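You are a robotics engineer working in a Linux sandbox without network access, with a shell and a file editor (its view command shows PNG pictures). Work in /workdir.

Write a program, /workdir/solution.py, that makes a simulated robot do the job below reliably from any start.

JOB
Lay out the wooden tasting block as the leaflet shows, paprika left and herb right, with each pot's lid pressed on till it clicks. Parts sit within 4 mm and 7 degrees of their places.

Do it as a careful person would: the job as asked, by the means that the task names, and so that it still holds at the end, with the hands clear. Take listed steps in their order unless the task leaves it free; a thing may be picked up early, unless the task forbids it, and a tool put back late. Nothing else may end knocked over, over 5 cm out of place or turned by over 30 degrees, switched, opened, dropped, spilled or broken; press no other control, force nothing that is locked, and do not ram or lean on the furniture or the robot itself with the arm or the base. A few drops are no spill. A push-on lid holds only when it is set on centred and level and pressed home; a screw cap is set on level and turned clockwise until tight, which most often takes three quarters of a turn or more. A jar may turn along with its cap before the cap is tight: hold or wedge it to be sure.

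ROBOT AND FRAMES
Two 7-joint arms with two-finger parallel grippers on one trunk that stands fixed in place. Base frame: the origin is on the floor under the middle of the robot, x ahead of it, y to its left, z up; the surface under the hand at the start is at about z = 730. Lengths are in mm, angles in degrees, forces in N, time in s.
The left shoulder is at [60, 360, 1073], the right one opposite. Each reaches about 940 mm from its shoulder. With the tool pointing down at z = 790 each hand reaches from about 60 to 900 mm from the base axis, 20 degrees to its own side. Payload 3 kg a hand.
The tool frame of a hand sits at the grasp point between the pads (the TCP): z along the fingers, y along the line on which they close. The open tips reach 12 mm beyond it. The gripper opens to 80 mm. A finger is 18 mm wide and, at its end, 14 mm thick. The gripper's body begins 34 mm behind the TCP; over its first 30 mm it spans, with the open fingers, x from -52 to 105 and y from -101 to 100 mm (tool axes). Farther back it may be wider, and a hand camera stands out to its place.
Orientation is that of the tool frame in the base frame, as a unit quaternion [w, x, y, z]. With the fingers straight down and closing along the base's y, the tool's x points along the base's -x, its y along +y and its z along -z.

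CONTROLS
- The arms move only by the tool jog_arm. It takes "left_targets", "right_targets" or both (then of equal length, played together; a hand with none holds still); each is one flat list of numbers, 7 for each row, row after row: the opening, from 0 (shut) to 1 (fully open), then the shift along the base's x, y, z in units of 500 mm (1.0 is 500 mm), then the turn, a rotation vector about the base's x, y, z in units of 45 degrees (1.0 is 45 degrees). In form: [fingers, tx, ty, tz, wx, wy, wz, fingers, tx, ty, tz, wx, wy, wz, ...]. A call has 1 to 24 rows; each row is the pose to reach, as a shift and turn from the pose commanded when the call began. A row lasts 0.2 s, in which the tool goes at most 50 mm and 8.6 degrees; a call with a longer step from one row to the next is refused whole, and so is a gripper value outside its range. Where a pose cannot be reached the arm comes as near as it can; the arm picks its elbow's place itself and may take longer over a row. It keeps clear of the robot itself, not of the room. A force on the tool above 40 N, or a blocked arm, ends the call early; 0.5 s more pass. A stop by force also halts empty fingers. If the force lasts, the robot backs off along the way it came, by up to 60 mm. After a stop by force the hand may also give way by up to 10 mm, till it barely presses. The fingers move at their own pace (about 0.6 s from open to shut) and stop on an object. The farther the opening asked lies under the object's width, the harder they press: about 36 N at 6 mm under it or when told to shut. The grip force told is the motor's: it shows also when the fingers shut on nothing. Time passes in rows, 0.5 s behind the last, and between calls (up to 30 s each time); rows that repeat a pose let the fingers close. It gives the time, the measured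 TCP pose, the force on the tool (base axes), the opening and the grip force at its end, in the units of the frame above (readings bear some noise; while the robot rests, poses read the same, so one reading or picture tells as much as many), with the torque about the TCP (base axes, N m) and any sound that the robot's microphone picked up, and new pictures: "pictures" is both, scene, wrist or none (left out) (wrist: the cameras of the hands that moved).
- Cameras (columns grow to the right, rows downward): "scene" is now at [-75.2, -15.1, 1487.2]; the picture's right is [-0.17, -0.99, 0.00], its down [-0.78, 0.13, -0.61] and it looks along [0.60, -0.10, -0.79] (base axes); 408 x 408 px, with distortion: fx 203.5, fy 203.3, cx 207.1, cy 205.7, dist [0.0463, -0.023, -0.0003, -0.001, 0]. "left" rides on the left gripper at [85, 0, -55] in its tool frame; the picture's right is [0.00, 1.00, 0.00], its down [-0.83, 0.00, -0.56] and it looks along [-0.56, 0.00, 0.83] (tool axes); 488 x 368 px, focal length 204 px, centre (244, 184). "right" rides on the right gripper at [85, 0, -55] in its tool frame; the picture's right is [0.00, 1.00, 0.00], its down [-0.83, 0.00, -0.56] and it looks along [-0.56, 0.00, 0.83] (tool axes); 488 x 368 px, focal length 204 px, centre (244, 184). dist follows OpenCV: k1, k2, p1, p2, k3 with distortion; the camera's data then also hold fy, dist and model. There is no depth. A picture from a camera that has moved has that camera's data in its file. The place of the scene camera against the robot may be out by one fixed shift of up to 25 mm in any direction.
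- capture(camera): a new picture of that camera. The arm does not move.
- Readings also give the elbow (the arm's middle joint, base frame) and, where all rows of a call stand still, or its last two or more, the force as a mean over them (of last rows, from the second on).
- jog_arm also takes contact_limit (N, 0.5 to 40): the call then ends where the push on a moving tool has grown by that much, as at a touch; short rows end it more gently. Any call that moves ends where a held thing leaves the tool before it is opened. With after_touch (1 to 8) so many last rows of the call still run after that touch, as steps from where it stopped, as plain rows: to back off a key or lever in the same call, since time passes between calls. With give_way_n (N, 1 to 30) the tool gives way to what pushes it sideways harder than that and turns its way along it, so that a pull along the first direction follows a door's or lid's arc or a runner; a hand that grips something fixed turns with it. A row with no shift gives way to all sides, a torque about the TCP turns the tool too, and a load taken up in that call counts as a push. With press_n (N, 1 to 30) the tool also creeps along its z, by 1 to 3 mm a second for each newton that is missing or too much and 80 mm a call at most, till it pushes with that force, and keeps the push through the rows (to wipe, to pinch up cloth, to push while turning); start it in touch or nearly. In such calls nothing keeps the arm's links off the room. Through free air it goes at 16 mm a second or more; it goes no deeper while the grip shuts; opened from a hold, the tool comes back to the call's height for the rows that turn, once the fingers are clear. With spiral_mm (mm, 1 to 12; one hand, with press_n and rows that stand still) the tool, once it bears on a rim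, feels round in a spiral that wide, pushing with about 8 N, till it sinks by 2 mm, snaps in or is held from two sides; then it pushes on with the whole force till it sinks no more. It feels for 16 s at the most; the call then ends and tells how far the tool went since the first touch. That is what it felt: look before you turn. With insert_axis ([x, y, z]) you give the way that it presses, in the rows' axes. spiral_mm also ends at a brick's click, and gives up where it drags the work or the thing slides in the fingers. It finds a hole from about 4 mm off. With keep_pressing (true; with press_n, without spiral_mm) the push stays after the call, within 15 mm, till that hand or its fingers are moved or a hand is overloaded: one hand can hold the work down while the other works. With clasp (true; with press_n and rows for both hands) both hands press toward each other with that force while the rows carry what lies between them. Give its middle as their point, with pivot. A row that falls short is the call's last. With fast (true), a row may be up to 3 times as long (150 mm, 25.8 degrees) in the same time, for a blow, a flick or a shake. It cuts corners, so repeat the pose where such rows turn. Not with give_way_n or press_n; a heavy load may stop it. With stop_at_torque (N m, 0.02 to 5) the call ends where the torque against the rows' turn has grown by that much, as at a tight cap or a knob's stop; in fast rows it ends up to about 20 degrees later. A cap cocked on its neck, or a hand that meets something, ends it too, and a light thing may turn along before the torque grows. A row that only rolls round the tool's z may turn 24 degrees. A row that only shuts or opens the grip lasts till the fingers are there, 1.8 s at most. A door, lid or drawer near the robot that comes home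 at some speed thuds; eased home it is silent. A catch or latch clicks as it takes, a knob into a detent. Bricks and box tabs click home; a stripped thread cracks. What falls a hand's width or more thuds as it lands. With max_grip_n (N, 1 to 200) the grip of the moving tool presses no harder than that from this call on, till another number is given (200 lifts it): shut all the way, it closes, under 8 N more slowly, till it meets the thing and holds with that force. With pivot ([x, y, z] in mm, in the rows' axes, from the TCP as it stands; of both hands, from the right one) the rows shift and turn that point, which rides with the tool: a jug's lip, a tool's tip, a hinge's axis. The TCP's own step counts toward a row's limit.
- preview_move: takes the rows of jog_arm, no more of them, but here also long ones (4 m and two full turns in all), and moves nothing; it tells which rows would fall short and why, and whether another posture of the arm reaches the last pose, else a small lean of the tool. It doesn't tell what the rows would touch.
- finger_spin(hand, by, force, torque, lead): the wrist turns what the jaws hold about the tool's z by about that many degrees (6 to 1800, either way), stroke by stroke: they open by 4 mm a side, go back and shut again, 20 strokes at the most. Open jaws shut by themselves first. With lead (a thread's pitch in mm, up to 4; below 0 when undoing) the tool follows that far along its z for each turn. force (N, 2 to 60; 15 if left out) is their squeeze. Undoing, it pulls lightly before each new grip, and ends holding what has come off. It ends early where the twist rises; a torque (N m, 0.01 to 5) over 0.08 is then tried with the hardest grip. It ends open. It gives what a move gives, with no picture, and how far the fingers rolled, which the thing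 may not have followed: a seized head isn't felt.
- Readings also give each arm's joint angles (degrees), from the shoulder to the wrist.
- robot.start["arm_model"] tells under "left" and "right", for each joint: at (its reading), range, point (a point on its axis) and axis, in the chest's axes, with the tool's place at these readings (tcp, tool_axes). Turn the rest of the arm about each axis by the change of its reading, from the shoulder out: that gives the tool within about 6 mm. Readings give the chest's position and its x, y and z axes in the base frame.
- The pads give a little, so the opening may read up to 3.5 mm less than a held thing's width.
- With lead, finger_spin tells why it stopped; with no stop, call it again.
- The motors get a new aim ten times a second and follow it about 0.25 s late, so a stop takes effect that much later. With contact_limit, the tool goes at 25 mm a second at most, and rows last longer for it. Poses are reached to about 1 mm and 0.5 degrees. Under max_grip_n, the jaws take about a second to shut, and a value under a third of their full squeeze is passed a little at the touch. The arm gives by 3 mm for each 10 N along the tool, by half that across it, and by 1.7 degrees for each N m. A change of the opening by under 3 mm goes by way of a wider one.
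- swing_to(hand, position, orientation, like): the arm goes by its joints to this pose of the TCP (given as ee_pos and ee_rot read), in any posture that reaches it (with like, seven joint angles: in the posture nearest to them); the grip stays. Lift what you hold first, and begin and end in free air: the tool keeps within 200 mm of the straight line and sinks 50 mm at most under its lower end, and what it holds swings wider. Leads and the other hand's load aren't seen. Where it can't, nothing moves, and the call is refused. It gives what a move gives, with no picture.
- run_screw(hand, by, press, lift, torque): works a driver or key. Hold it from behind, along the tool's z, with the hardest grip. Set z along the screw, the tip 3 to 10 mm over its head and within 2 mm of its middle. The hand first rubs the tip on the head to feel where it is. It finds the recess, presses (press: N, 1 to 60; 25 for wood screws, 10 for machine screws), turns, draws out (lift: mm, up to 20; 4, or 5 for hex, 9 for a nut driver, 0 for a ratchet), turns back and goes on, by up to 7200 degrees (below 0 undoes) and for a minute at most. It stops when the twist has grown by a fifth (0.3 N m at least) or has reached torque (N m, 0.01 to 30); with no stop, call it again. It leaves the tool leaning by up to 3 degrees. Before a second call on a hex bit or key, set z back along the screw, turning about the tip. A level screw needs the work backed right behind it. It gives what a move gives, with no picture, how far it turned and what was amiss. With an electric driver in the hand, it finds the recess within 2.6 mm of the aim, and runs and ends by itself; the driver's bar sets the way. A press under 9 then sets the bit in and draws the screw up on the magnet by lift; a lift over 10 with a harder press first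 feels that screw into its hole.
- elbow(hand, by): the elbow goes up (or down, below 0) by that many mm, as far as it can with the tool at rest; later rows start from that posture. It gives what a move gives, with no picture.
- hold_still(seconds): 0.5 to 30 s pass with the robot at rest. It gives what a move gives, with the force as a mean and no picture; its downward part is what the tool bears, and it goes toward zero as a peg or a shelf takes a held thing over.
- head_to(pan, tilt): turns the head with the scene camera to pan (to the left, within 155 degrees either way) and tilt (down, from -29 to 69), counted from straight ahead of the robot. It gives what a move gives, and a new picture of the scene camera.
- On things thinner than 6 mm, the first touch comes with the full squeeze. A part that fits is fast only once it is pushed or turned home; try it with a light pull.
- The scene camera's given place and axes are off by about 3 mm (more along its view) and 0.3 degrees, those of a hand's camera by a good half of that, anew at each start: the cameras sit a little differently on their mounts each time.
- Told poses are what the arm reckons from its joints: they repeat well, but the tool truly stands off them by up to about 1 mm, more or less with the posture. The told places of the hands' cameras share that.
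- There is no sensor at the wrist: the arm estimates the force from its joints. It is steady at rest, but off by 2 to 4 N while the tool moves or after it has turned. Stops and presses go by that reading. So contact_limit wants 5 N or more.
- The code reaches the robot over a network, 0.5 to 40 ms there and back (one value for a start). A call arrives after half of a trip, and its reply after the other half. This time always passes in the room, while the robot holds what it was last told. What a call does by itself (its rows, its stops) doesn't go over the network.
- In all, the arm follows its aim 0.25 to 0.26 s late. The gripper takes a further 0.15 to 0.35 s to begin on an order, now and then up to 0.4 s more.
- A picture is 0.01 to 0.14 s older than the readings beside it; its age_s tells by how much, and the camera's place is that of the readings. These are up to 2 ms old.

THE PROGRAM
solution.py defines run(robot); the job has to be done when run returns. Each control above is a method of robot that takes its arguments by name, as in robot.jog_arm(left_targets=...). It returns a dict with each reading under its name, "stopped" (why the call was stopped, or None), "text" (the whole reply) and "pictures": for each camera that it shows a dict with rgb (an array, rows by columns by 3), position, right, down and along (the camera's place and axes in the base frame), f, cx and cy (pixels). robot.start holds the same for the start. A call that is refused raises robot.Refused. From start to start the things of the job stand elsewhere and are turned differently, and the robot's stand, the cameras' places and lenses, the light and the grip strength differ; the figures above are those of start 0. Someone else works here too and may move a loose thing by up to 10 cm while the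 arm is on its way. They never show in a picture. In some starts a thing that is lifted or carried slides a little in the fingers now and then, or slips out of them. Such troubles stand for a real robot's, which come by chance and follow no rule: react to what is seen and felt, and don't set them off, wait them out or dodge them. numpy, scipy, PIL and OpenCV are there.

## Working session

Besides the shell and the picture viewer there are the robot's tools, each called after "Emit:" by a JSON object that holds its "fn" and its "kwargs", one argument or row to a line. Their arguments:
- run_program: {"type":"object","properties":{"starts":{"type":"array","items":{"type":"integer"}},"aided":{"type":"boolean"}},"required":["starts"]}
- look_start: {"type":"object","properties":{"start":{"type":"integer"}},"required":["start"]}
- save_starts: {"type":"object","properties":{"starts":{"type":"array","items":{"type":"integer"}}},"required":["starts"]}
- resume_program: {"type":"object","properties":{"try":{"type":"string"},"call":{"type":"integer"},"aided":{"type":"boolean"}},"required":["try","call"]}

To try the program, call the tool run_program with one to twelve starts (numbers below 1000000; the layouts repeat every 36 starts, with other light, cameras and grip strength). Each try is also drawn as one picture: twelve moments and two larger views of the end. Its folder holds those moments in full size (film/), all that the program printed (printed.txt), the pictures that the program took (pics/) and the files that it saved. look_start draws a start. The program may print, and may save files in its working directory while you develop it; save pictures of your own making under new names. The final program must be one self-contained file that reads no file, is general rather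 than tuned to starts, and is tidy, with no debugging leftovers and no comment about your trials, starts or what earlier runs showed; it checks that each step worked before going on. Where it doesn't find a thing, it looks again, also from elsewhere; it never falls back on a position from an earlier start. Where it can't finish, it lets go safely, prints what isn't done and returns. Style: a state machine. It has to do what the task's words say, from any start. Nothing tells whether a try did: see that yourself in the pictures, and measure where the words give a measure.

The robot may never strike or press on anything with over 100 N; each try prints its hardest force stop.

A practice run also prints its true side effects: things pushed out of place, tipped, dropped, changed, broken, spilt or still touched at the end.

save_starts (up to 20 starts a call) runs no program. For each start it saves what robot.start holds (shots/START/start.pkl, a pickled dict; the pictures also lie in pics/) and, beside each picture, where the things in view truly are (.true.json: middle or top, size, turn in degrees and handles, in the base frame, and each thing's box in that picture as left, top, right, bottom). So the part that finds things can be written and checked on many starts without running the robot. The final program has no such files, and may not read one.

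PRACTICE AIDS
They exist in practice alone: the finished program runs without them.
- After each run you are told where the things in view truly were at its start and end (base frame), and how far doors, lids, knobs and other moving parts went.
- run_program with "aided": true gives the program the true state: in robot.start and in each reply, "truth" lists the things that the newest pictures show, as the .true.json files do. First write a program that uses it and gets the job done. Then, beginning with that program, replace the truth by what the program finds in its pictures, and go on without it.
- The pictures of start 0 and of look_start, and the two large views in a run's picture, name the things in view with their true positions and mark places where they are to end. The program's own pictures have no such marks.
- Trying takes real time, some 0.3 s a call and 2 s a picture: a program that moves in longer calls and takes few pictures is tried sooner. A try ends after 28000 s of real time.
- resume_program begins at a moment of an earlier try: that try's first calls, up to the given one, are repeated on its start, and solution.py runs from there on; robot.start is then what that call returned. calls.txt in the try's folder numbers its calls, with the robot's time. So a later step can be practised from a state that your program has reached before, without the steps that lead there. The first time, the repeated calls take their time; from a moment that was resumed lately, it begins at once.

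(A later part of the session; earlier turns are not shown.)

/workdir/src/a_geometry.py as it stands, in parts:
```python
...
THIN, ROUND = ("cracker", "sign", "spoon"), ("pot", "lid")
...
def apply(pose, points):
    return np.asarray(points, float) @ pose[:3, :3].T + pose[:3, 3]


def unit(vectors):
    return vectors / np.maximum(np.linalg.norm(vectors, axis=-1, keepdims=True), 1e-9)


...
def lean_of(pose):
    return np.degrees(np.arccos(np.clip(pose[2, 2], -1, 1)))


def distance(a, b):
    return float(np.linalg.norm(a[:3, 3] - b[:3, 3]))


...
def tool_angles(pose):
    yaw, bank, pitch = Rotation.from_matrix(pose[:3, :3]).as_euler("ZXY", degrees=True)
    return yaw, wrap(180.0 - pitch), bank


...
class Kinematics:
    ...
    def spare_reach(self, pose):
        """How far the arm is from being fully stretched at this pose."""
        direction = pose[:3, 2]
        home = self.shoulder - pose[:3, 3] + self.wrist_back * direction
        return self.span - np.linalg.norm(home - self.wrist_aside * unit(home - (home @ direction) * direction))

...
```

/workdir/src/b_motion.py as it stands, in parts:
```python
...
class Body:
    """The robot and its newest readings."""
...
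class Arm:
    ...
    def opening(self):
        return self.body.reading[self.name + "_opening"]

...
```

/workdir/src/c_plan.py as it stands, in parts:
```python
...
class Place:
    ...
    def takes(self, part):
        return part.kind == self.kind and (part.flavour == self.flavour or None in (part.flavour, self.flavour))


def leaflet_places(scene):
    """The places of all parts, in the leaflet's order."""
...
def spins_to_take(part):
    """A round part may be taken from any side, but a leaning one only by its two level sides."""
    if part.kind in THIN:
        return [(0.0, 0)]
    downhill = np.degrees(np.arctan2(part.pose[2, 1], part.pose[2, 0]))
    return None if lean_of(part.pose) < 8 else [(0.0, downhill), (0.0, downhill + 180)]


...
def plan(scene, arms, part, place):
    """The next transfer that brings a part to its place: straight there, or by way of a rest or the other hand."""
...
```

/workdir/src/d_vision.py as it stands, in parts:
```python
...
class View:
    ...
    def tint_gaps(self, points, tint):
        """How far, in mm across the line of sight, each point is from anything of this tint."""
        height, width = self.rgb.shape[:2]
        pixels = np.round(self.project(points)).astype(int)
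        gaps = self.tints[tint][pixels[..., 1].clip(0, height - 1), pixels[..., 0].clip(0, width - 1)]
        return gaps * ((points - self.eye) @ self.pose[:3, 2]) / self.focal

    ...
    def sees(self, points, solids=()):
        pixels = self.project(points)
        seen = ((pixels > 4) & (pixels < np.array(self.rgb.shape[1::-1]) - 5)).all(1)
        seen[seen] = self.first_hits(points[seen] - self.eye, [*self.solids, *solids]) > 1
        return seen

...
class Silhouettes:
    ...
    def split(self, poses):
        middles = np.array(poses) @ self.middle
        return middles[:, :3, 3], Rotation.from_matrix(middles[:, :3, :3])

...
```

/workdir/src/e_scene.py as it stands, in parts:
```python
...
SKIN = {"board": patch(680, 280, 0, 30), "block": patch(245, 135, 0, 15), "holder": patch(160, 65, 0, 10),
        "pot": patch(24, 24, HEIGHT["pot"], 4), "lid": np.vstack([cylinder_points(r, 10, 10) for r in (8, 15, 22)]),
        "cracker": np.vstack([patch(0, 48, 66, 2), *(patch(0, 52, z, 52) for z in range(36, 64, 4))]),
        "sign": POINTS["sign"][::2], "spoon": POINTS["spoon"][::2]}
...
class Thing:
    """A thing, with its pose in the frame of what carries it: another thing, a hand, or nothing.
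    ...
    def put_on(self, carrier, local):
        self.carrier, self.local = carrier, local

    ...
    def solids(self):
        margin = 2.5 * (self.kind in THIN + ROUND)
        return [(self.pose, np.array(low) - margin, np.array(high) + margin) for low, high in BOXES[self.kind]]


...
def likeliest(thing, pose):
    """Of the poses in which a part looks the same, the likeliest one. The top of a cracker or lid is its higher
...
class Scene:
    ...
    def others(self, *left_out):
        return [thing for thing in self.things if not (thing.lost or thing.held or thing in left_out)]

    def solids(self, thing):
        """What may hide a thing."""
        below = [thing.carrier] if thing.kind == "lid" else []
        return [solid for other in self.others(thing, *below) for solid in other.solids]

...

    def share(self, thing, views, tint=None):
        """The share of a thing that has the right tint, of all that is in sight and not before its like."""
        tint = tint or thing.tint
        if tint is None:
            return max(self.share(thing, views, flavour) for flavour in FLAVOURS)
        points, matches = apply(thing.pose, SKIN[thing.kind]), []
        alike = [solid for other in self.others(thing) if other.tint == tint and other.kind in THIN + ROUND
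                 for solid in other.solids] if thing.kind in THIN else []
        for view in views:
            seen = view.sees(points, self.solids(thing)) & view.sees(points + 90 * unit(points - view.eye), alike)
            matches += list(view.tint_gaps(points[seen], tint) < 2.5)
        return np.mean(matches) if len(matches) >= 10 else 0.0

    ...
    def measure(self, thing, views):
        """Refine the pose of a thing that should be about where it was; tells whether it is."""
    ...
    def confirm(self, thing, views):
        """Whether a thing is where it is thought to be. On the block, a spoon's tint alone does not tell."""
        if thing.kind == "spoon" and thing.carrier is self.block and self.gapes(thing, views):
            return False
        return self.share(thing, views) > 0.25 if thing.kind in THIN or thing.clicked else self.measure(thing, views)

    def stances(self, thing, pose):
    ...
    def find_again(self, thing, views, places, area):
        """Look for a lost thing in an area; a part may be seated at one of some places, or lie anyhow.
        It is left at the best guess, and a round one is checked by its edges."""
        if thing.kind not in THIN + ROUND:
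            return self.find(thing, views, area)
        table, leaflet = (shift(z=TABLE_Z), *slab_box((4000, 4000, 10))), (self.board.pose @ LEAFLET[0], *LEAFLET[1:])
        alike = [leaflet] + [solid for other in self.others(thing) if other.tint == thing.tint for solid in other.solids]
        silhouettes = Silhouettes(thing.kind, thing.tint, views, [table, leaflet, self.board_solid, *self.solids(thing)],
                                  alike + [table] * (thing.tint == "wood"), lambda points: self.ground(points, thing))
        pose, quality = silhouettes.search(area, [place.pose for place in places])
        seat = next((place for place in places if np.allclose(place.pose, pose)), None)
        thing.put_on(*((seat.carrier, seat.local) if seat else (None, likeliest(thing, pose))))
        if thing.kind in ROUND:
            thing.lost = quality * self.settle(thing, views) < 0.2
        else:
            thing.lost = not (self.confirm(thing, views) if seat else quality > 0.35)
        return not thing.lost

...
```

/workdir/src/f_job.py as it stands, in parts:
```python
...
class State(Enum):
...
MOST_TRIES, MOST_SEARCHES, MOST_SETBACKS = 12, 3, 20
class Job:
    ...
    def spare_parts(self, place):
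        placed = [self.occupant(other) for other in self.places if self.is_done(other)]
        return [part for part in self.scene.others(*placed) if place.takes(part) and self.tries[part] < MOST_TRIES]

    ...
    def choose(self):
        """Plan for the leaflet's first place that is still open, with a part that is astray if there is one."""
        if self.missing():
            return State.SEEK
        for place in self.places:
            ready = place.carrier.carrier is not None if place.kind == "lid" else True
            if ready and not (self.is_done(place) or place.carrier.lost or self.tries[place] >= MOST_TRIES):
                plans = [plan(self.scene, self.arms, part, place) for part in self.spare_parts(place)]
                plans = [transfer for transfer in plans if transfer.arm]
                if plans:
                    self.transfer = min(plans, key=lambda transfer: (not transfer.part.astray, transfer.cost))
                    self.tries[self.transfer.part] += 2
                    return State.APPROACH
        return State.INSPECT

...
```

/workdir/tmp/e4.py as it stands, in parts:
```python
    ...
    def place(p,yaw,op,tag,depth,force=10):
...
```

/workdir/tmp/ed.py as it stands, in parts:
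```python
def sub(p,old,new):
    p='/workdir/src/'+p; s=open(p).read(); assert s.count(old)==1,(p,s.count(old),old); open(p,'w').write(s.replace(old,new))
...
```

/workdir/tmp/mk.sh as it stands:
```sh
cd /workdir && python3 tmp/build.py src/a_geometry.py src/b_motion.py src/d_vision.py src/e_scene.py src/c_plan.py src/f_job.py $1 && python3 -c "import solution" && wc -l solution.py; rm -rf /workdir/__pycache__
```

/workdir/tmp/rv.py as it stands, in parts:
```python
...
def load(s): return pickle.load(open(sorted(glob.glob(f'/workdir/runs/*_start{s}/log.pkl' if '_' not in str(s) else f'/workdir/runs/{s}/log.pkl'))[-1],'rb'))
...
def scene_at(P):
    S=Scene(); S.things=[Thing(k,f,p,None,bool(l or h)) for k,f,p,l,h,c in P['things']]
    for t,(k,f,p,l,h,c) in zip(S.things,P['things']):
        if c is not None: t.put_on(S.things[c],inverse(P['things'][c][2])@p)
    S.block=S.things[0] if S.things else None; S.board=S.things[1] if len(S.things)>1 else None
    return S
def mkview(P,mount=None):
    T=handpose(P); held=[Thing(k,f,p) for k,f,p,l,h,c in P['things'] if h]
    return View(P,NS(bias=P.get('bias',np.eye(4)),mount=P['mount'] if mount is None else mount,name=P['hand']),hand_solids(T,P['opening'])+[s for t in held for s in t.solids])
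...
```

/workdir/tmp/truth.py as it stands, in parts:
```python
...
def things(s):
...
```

```bash
cd /workdir; python3 tmp/s2.py '029*'; grep -c . runs/029_start274/notes.txt; grep "SETBACK\|SEEK\|plan" runs/029_start274/notes.txt | cut -c1-200
```

```text
first 0 0.05 134 err 50/90/99/max [0.22 0.6  1.27 1.51] last support 5/50 [0.82 0.96]
first 0.05 0.09 10 err 50/90/99/max [0.26 0.56 0.76 0.78] last support 5/50 [0.91 0.99]
first 0.09 0.2 49 err 50/90/99/max [0.27 0.65 1.69 2.24] last support 5/50 [0.76 0.92]
both 0 0.05 128 err 50/90/99/max [0.22 0.6  1.16 1.52] last support 5/50 [0.79 0.96]
both 0.05 0.09 16 err 50/90/99/max [0.31 0.48 0.59 0.6 ] last support 5/50 [0.78 0.93]
both 0.09 0.2 48 err 50/90/99/max [0.3  0.64 1.12 1.23] last support 5/50 [0.71 0.91]
release 0 0.05 77 err 50/90/99/max [0.32 0.69 1.45 1.71] last support 5/50 [0.77 0.94]
release 0.05 0.09 7 err 50/90/99/max [0.32 0.46 0.46 0.46] last support 5/50 [0.73 0.98]
release 0.09 0.2 28 err 50/90/99/max [0.43 0.84 1.25 1.35] last support 5/50 [0.58 0.88]
CRACKER {1: 49}
SIGN {1: 12, 5: 3, 3: 1}
POT {1: 16, 6: 1}
SPOON {1: 16}
LID {1: 2}
313
  67.6 #48   plan paprika cracker right cost 8 tilt -0 from (675.3 -393.1 744.0 y-90.0 l0.0) to block (594.2 -214.8 746.0 y18.6 l0.0) spin 0 
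 118.0 #74   plan paprika cracker right cost 8 tilt -0 from (675.4 -447.8 744.0 y-89.9 l0.0) to block (569.3 -223.3 746.0 y18.6 l0.0) spin 0 
 147.6 #96   plan paprika cracker right cost 9 tilt -0 from (675.5 80.6 744.0 y-90.0 l0.0) to block (544.5 -231.2 746.0 y18.6 l0.0) spin 0 
 181.8 #120   plan herb cracker right cost 3 tilt -0 from (675.3 108.2 744.0 y-89.9 l0.0) to block (635.7 -200.7 746.0 y18.6 l0.0) spin 0 
 215.3 #143   plan herb cracker right cost 8 tilt -0 from (675.4 -419.9 744.0 y-89.9 l0.0) to block (660.4 -192.5 746.0 y18.6 l0.0) spin 0 
 244.8 #165   plan herb cracker right cost 9 tilt -0 from (675.3 52.1 744.0 y-89.9 l0.0) to block (684.6 -184.2 746.0 y18.6 l0.0) spin 0 
 276.7 #187   plan paprika sign right cost 3 tilt -0 from (693.6 -492.6 744.0 y-89.8 l0.0) to block (512.5 -242.3 746.0 y18.6 l0.0) spin 0 
 325.5 #221   plan herb sign right cost 11 tilt -0 from (693.3 7.3 744.0 y-89.9 l0.0) to block (718.1 -173.3 746.0 y18.4 l0.0) spin 0 
 374.3 #256   plan paprika pot right cost 15 tilt 8 from (760.6 23.2 740.0 y0.0 l0.0) to block (595.8 -290.7 746.0 y18.4 l0.0) spin -280 
 407.2 #278   plan herb pot right cost 19 tilt 8 from (859.9 -414.9 740.0 y0.0 l0.0) to block (681.1 -261.9 746.0 y18.6 l0.0) spin 84 
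 415.5 #284 SEEK pic 56
 427.2 #294   plan herb pot right cost 26 tilt 16 from (877.1 -329.0 740.0 y0.0 l0.0) to block (681.1 -261.9 746.0 y18.6 l0.0) spin 78 
 471.4 #316   plan paprika lid right cost 3 tilt -0 from (808.5 -556.3 740.0 y0.0 l0.0) to paprika pot (595.3 -290.1 777.0 y18.5 l0.0) spin 289 
 506.3 #340   plan herb lid left cost 35 tilt 8 from (825.0 104.3 740.0 y0.0 l0.0) to board (539.7 71.9 730.0 y-90.0 l0.0) spin 77 
 551.6 #366   plan herb lid right cost 4 tilt -0 from (540.4 72.1 730.0 y-90.0 l0.0) to herb pot (681.1 -261.8 777.0 y18.4 l0.0) spin 159 
 589.5 #393   plan spoon right cost 2 tilt -0 from (657.4 -525.6 744.0 y-89.9 l0.0) to block (539.6 -309.4 746.0 y18.4 l0.0) spin 0 
 617.5 #415   plan spoon right cost 7 tilt -0 from (657.2 -25.7 744.0 y-90.0 l0.0) to block (737.5 -243.1 746.0 y18.5 l0.0) spin 0 
 659.4 #446 SEEK pic 92
 691.8 #464   plan paprika cracker right cost 106 tilt 0 from (596.5 -212.1 745.3 y18.9 l8.6) to block (594.5 -214.4 746.0 y18.3 l0.0) spin 0 PINCH w54 at [ 1.  0. 59.]
 788.5 #507   plan paprika cracker right cost 6 tilt -61 from (519.8 0.0 970.1 y168.1 l61.5) to block (594.5 -214.4 746.0 y18.3 l0.0) spin 0 
```

```bash
cd /workdir; awk '/INSPECT/{f=1} f' runs/029_start274/notes.txt | cut -c1-220; sed -n 18,34p runs/029_start274/notes.txt | cut -c1-200
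```

```text
 649.6 #437 INSPECT pic 89
 659.4 #446     fit block 3 n220 s0.82 l0.92 d0.12 a1.00 move 0.4 -0.1 -0.26 (626.4 -240.7 764.0 y18.3 l0.0)
 659.4 #446     confirm paprika cracker False 0.21
 659.4 #446     confirm paprika cracker True 0.42
 659.4 #446     confirm paprika cracker True 0.63
 659.4 #446     confirm herb cracker True 0.44
 659.4 #446     confirm herb cracker True 0.51
 659.4 #446     confirm herb cracker True 0.27
 659.4 #446     confirm paprika sign True 1.00
 659.4 #446     confirm herb sign True 0.86
 659.4 #446     confirm spoon True 1.00
 659.4 #446     confirm spoon True 0.88
 659.4 #446 CHOOSE pic 92
 659.4 #446 SEEK pic 92
 670.9 #455     silhouette cracker 3 q0.71 (587.7 -216.4 811.4 y-160.8 l171.6) 
 691.8 #464     silhouette cracker 3 q0.71 (596.5 -212.1 745.3 y-161.1 l8.6) 
 691.8 #464     paprika cracker (596.5 -212.1 745.3 y18.9 l8.6) 
 691.8 #464 CHOOSE pic 98
 691.8 #464   plan paprika cracker right cost 106 tilt 0 from (596.5 -212.1 745.3 y18.9 l8.6) to block (594.5 -214.4 746.0 y18.3 l0.0) spin 0 PINCH w54 at [ 1.  0. 59.]
 691.8 #464 APPROACH PAPRIKA CRACKER pic 98
 725.5 #470 GRASP PAPRIKA CRACKER pic 100
 736.1 #475   held op 53.8
 736.1 #475 OFFER PAPRIKA CRACKER pic 100
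 749.2 #483 TAKE_OVER PAPRIKA CRACKER pic 100
 754.9 #486   taken left False [  1. -18.  13.] op 2.4 53.8 F [1.1, -0.1, -0.4]
 754.9 #486 WITHDRAW PAPRIKA CRACKER pic 100
 764.1 #491 DIVERT PAPRIKA CRACKER pic 100
 764.1 #491 OFFER PAPRIKA CRACKER pic 100
 774.7 #499 TAKE_OVER PAPRIKA CRACKER pic 100
 780.2 #502   taken right True [ 0.  0. 59.] op 2.4 2.4 F [0.2, 1.7, -0.4]
 780.2 #502 WITHDRAW PAPRIKA CRACKER pic 100
 788.5 #507 DIVERT PAPRIKA CRACKER pic 100
 788.5 #507   plan paprika cracker right cost 6 tilt -61 from (519.8 0.0 970.1 y168.1 l61.5) to block (594.5 -214.4 746.0 y18.3 l0.0) spin 0 
 788.5 #507 CARRY PAPRIKA CRACKER pic 100
 797.2 #513     fit block 1 n116 s0.88 l0.88 d0.15 a1.00 move 0.0 0.1 0.18 (626.4 -240.6 764.0 y18.5 l0.0)
 799.0 #515     fit block 2 n157 s0.89 l0.89 d0.10 a1.00 move -0.0 0.0 -0.01 (626.4 -240.6 764.0 y18.5 l0.0)
 799.0 #515 INSERT PAPRIKA CRACKER pic 102
 804.5 #517     touch 8 left -0.3 op 2.4
 804.5 #517 RELEASE PAPRIKA CRACKER pic 102
 807.3 #520     fit block 1 n36 s0.90 l0.90 d0.49 a1.00 move 0.0 -0.3 -0.03 (626.5 -240.9 764.0 y18.4 l0.0)
 807.3 #520     confirm paprika cracker True 0.90
 808.9 #521 CHOOSE pic 103
 808.9 #521 INSPECT pic 103
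 820.7 #530     fit block 3 n222 s0.83 l0.95 d0.12 a1.00 move -0.1 0.3 -0.06 (626.3 -240.7 764.0 y18.4 l0.0)
 820.7 #530     confirm paprika cracker True 0.91
 820.7 #530     confirm paprika cracker True 0.48
 820.7 #530     confirm paprika cracker True 0.67
 820.7 #530     confirm herb cracker True 0.42
 820.7 #530     confirm herb cracker True 0.50
 820.7 #530     confirm herb cracker True 0.30
 820.7 #530     confirm paprika sign True 1.00
 820.7 #530     confirm herb sign True 0.89
 820.7 #530     confirm spoon True 1.00
 820.7 #530     confirm spoon True 0.87
 820.7 #530 FINISH pic 106
 824.6 #532 END cpu 88
  92.8 #56     fit holder 1 n69 s1.00 l1.00 d0.28 a1.00 move -1.2 0.1 0.05 (675.4 -458.8 760.0 y-89.9 l0.0)
  94.6 #58     fit holder 2 n136 s1.00 l1.00 d0.17 a1.00 move -0.1 0.0 -0.01 (675.4 -458.8 760.0 y-89.9 l0.0)
  94.6 #58 GRASP PAPRIKA CRACKER pic 11
 102.4 #63   held op 2.4
 102.4 #63 CARRY PAPRIKA CRACKER pic 11
 106.3 #66     fit block 1 n409 s0.92 l0.92 d0.07 a1.00 move -0.5 0.0 0.08 (625.7 -241.1 764.0 y18.7 l0.0)
 108.1 #68     fit block 2 n747 s0.92 l0.93 d0.05 a0.99 move 0.2 0.1 -0.03 (625.8 -240.9 764.0 y18.6 l0.0)
 108.1 #68 INSERT PAPRIKA CRACKER pic 13
 113.8 #70     touch 8 left 0.1 op 2.4
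 113.8 #70 RELEASE PAPRIKA CRACKER pic 13
 116.6 #73     fit block 1 n338 s0.93 l0.93 d0.07 a0.98 move 0.0 -0.3 0.00 (625.9 -241.2 764.0 y18.6 l0.0)
 116.6 #73     confirm paprika cracker True 1.00
 118.0 #74 CHOOSE pic 14
 118.0 #74   plan paprika cracker right cost 8 tilt -0 from (675.4 -447.8 744.0 y-89.9 l0.0) to block (569.3 -223.3 746.0 y18.6 l0.0) spin 0 
 118.0 #74 APPROACH PAPRIKA CRACKER pic 14
 123.0 #78     fit holder 1 n96 s1.00 l1.00 d0.21 a1.00 move 0.3 0.0 0.12 (675.4 -459.0 760.0 y-89.8 l0.0)
 124.6 #80     fit holder 2 n183 s0.96 l0.92 d0.13 a1.00 move -0.2 0.1 -0.07 (675.5 -458.9 760.0 y-89.9 l0.0)
```

```bash
cd /workdir; python3 tmp/rv.py 1.5 2 029_start274:89 029_start274:90 029_start274:91 029_start274:93
```

```text
(no output)
```

View /workdir/tmp/v.png

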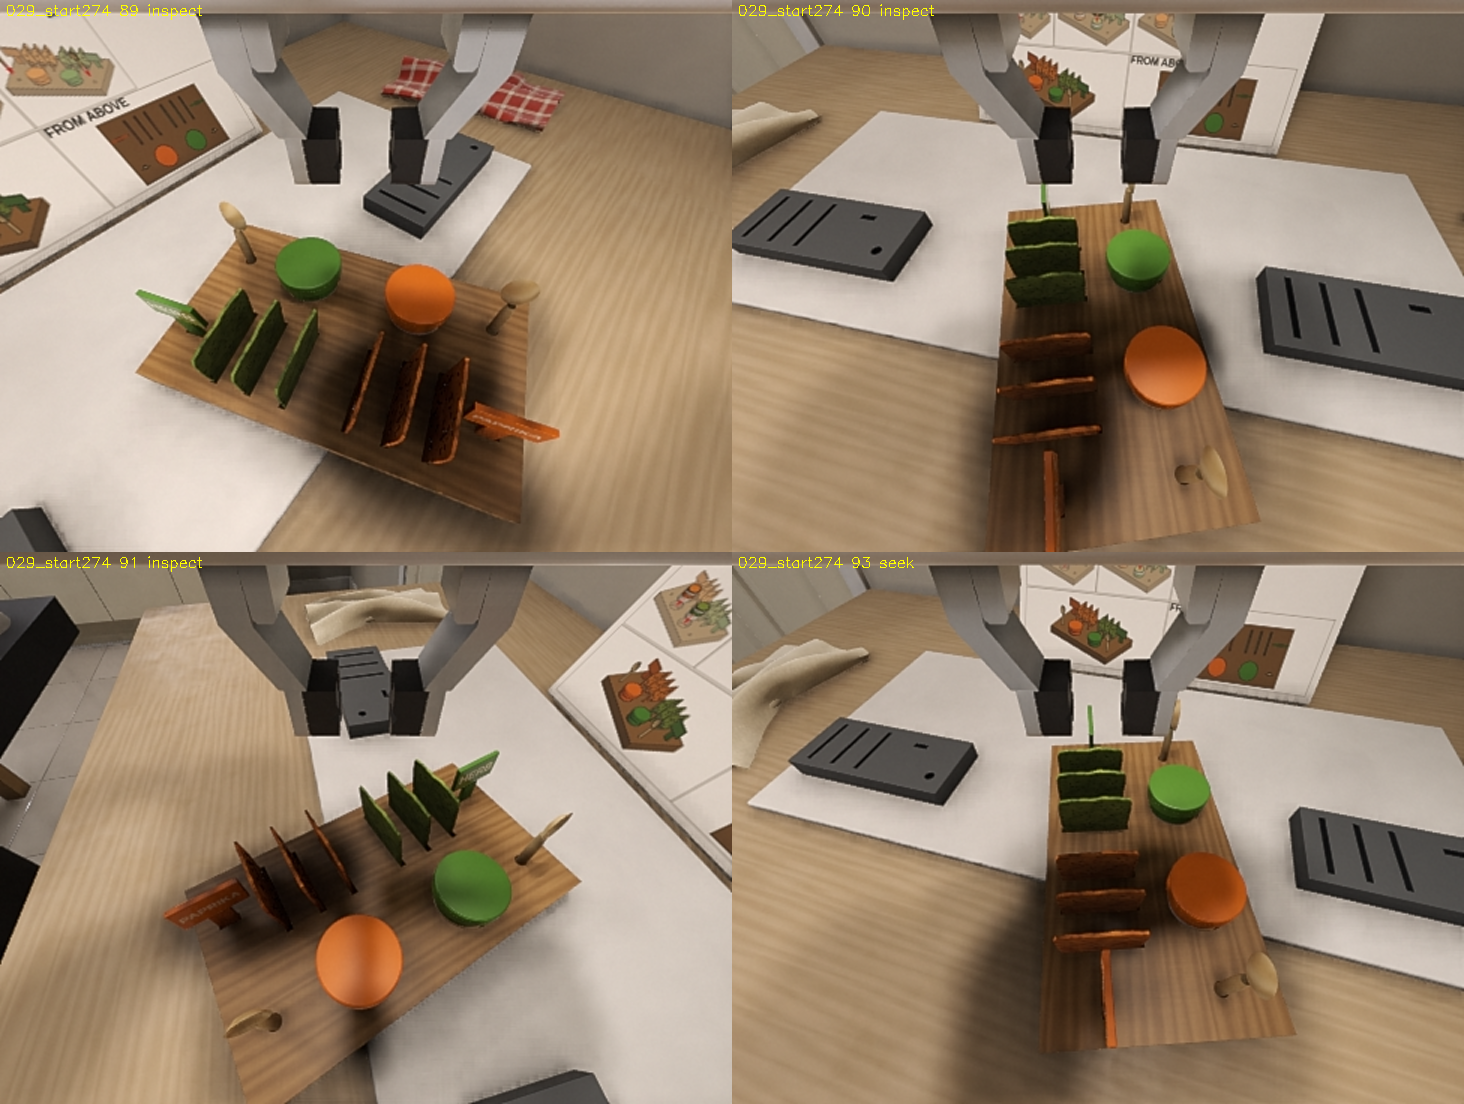

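```bash
cd /workdir/tmp; python3 - <<'E'
import pickle
C=pickle.load(open('/workdir/runs/029_start281/calls.pkl','rb'))
for i in [425,426,427,428,455,456,457,458,459,508,509,510,511]:
    n,k,r=C[i]; print(i+1,n,{a:b for a,b in k.items() if 'targets' not in a},r.get('right_ee_pos'),r.get('right_wrist_force'),r.get('right_opening'),r.get('right_grip_force'),(r.get('stopped') or '')[:90])
E
python3 rv.py 1.5 2 029_start281:85 029_start281:88 029_start281:96 029_start281:107
```

```text
426 jog_arm {} [649.0, -484.3, 800.9] [-1.7, 0.0, -1.3] 29.9 0.1 
427 jog_arm {'contact_limit': 8} [649.7, -484.6, 772.3] [3.5, 3.2, 3.5] 29.9 0.1 
428 jog_arm {'max_grip_n': 200} [648.9, -484.5, 772.5] [2.7, 1.0, 0.3] 14.0 0.1 stopped in row 1 (right hand): the force on the tool passed its limit at 40 N (the reading
429 jog_arm {'max_grip_n': 200} [649.3, -484.4, 772.5] [2.0, 1.5, 0.3] 29.9 0.1 
456 jog_arm {} [648.2, -485.2, 801.5] [1.8, 0.5, 2.2] 29.9 0.0 
457 jog_arm {'contact_limit': 8} [648.2, -485.0, 774.2] [-1.1, 2.4, 2.0] 29.5 0.0 
458 jog_arm {'max_grip_n': 200} [648.2, -484.9, 774.4] [0.2, 0.9, -1.0] 6.8 27.4 stopped in row 1 (right hand): the force on the tool passed its limit at 40 N (the reading
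459 jog_arm {} [648.7, -485.2, 799.0] [0.7, -0.6, -4.2] 0.0 21.0 
460 jog_arm {} [648.3, -484.7, 909.6] [1.1, 0.8, -3.1] 0.0 20.4 
509 jog_arm {} [649.8, -484.6, 801.2] [-0.3, -0.3, -1.2] 29.9 0.1 
510 jog_arm {'contact_limit': 8} [650.0, -484.6, 774.2] [-0.4, -1.1, -0.1] 29.9 0.5 stopped in row 9 (right hand): the force on the tool changed by as much as was asked; the 
511 jog_arm {'max_grip_n': 200} [650.0, -484.6, 774.2] [-0.2, -0.7, 0.0] 6.8 27.0 
512 jog_arm {} [650.1, -484.4, 798.6] [0.4, 0.8, -2.5] 6.8 27.0 
```

View /workdir/tmp/v.png

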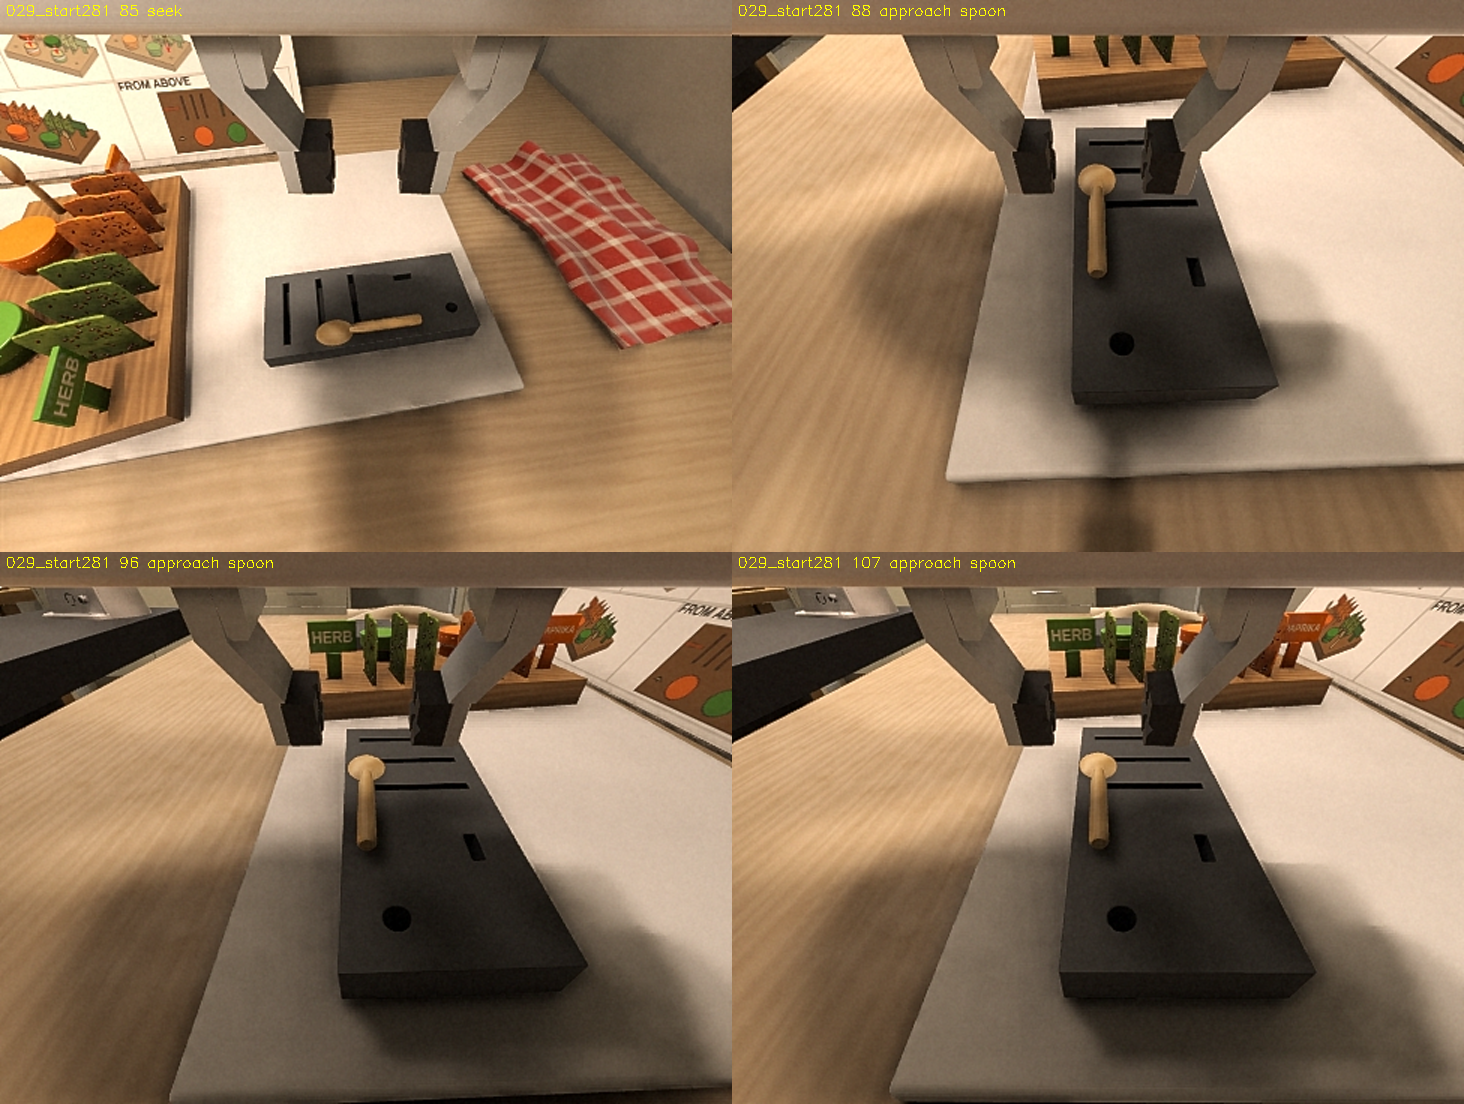

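```bash
cd /workdir/tmp; cat ed.py; cat > q1.py <<'E'
from rv import *
from multiprocessing import Pool
def share(S,thing,views,slacks):
    tint=thing.tint
    points, gaps = apply(thing.pose, SKIN[thing.kind]), []
    alike = [solid for other in S.others(thing) if other.tint == tint and other.kind in THIN + ROUND for solid in other.solids]
    for view in views:
        seen = view.sees(points, S.solids(thing)) & view.sees(points + 90 * unit(points - view.eye), alike)
        gaps += list(view.tint_gaps(points[seen], tint))
    return [np.mean(np.array(gaps)<s) if len(gaps)>=10 else np.nan for s in slacks]
SL=(2.5,3.5,4.5,5.5)
def one(run):
    L=load(run); out=[]
    ins=[i for i,P in enumerate(L) if P['tag']=='inspect'][:3]
    if len(ins)==3:
        S=scene_at(L[ins[0]]); V=[mkview(L[i]) for i in ins]
        for t in S.others():
            if t.kind in('cracker','sign'): out.append(('present',t.kind,run,share(S,t,V,SL)))
    for i,P in enumerate(L):
        if P['tag'].startswith('release') and P['tag'].split()[-1] in ('cracker','sign'):
            S=scene_at(P); V=[mkview(P)]
            for pl in leaflet_places(S):
                if pl.kind in ('cracker','sign') and not any(o.kind==pl.kind and distance(o.pose,pl.pose)<4 for o in S.others()):
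                    t=Thing(pl.kind,pl.flavour,pl.local,S.block); S.things.append(t)
                    out.append(('absent',t.kind,run+':%d'%i,share(S,t,V,SL))); S.things.pop()
    return out
if __name__=='__main__':
    R=sum(Pool(2).map(one,[d.split('/')[-1] for d in sorted(glob.glob('/workdir/runs/02[789]*'))]),[])
    for w in('present','absent'):
        for k in('cracker','sign'):
            A=np.array([r[3] for r in R if r[:2]==(w,k)]); print(w,k,len(A),np.isnan(A[:,0]).sum()); print(np.nanpercentile(A,[0,1,5,50] if w=='present' else [50,95,99,100],axis=0))
E
python3 q1.py
```

```text
def sub(p,old,new):
    p='/workdir/src/'+p; s=open(p).read(); assert s.count(old)==1,(p,s.count(old),old); open(p,'w').write(s.replace(old,new))
def between(p,a,b,new):
    p='/workdir/src/'+p; s=open(p).read(); i=s.index(a); j=s.index(b,i) if b else len(s); open(p,'w').write(s[:i]+new+s[j:])
present cracker 192 0
[[0.3  0.4  0.49 0.52]
 [0.36 0.48 0.6  0.78]
 [0.46 0.63 0.76 0.85]
 [0.95 0.98 1.   1.  ]]
present sign 64 0
[[0.57 0.76 0.79 0.88]
 [0.62 0.76 0.81 0.89]
 [0.71 0.8  0.85 0.95]
 [0.95 0.98 0.99 1.  ]]
absent cracker 480 0
[[0.   0.   0.   0.  ]
 [0.05 0.08 0.13 0.16]
 [0.09 0.14 0.17 0.27]
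 [0.28 0.31 0.31 0.36]]
absent sign 416 69
[[0.   0.   0.   0.  ]
 [0.09 0.09 0.12 0.16]
 [0.11 0.13 0.18 0.22]
 [0.21 0.25 0.35 0.39]]
```

```bash
cd /workdir/tmp; python3 - <<'E'
from ed import *
sub('e_scene.py','''    def share(self, thing, views, tint=None):
        """The share of a thing that has the right tint, of all that is in sight and not before its like."""''',
'''    def share(self, thing, views, tint=None, reach=2.5):
        """The share of a thing that has its tint within reach, of all that is in sight and not before its like."""''')
sub('e_scene.py','tint) < 2.5)','tint) < reach)')
sub('e_scene.py','''        """Whether a thing is where it is thought to be. On the block, a spoon's tint alone does not tell."""''',
'''        """Whether a thing is where it is thought to be. A thin part may lean a little in its opening.
        On the block, a spoon's tint alone does not tell."""''')
sub('e_scene.py','''        return self.share(thing, views) > 0.25 if thing.kind in THIN or thing.clicked else self.measure(thing, views)
''','''        if thing.kind in THIN or thing.clicked:
            return self.share(thing, views, reach=4.5) > 0.35
        return self.measure(thing, views)
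''')
sub('e_scene.py','''        seat = next((place for place in places if np.allclose(place.pose, pose)), None)
        thing.put_on(*((seat.carrier, seat.local) if seat else (None, likeliest(thing, pose))))
''','''        thing.put_on(None, likeliest(thing, pose))
        seat = next((place for place in places if distance(place.pose, thing.pose) < 5 and lean_of(thing.pose) < 12), None)
        if seat:
            thing.put_on(seat.carrier, seat.local)
''')
sub('c_plan.py','''    """A round part may be taken from any side, but a leaning one only by its two level sides."""''',
'''    """A round part may be taken from any side, but a leaning one only near its two level sides."""''')
sub('c_plan.py','''    return None if lean_of(part.pose) < 8 else [(0.0, downhill), (0.0, downhill + 180)]
''','''    spins = [(abs(aside) / 2, downhill + side + aside) for side in (0, 180) for aside in (0, 10, -10, 20, -20)]
    return None if lean_of(part.pose) < 8 else spins
''')
sub('f_job.py','''        """Plan for the leaflet's first place that is still open, with a part that is astray if there is one."""''',
'''        """Plan for the leaflet's first place that is still open, with a part that is astray if there is one.
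        Where no way is found to take a part as it seems to stand, it is looked at again from close by."""''')
sub('f_job.py','''                plans = [plan(self.scene, self.arms, part, place) for part in self.spare_parts(place)]
                plans = [transfer for transfer in plans if transfer.arm]
                if plans:
                    self.transfer = min(plans, key=lambda transfer: (not transfer.part.astray, transfer.cost))
                    self.tries[self.transfer.part] += 2
                    return State.APPROACH
''','''                parts = self.spare_parts(place)
                plans = [transfer for part in parts if (transfer := plan(self.scene, self.arms, part, place)).arm]
                if plans:
                    self.transfer = min(plans, key=lambda transfer: (not transfer.part.astray, transfer.cost))
                    self.tries[self.transfer.part] += 2
                    return State.APPROACH
                if parts and self.tries[parts[0]] < MOST_TRIES / 2:
                    self.tries[parts[0]] += 3
                    parts[0].lost = True
                    return State.SEEK
''')
E
cat > p1.py <<'E'
from rv import *
run,i=sys.argv[1],int(sys.argv[2])
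L=load(run); S=scene_at(L[i]); s=int(run[9:])
body=Body(NS(start=pickle.load(open(f'/workdir/shots/{s%36}/start.pkl','rb')))); arms=list(body.arms.values())
lid=[t for t in S.things if t.kind=='lid' and t.flavour==sys.argv[3]][0]
pl=[p for p in leaflet_places(S) if p.takes(lid)][0]
t0=time.time(); T=plan(S,arms,lid,pl); print(T.cost,T.arm,time.time()-t0)
if T.arm: print(T.arm.name,tool_angles(T.take),T.arm.kinematics.spare_reach(T.take),T.place.carrier)
E
python3 p1.py 029_start278 72 herb; python3 --version
```

```text
39.81724590316847 <b_motion.Arm object at 0x7ff94a165e80> 1.610295057296753
left (np.float64(74.0221760283468), np.float64(-8.778123274809786), np.float64(-2.913820425056796)) 8.110506755866027 board
Python 3.13.15
```

```bash
cd /workdir; sh tmp/mk.sh tmp/dev.py
```

```text
1991 solution.py
```

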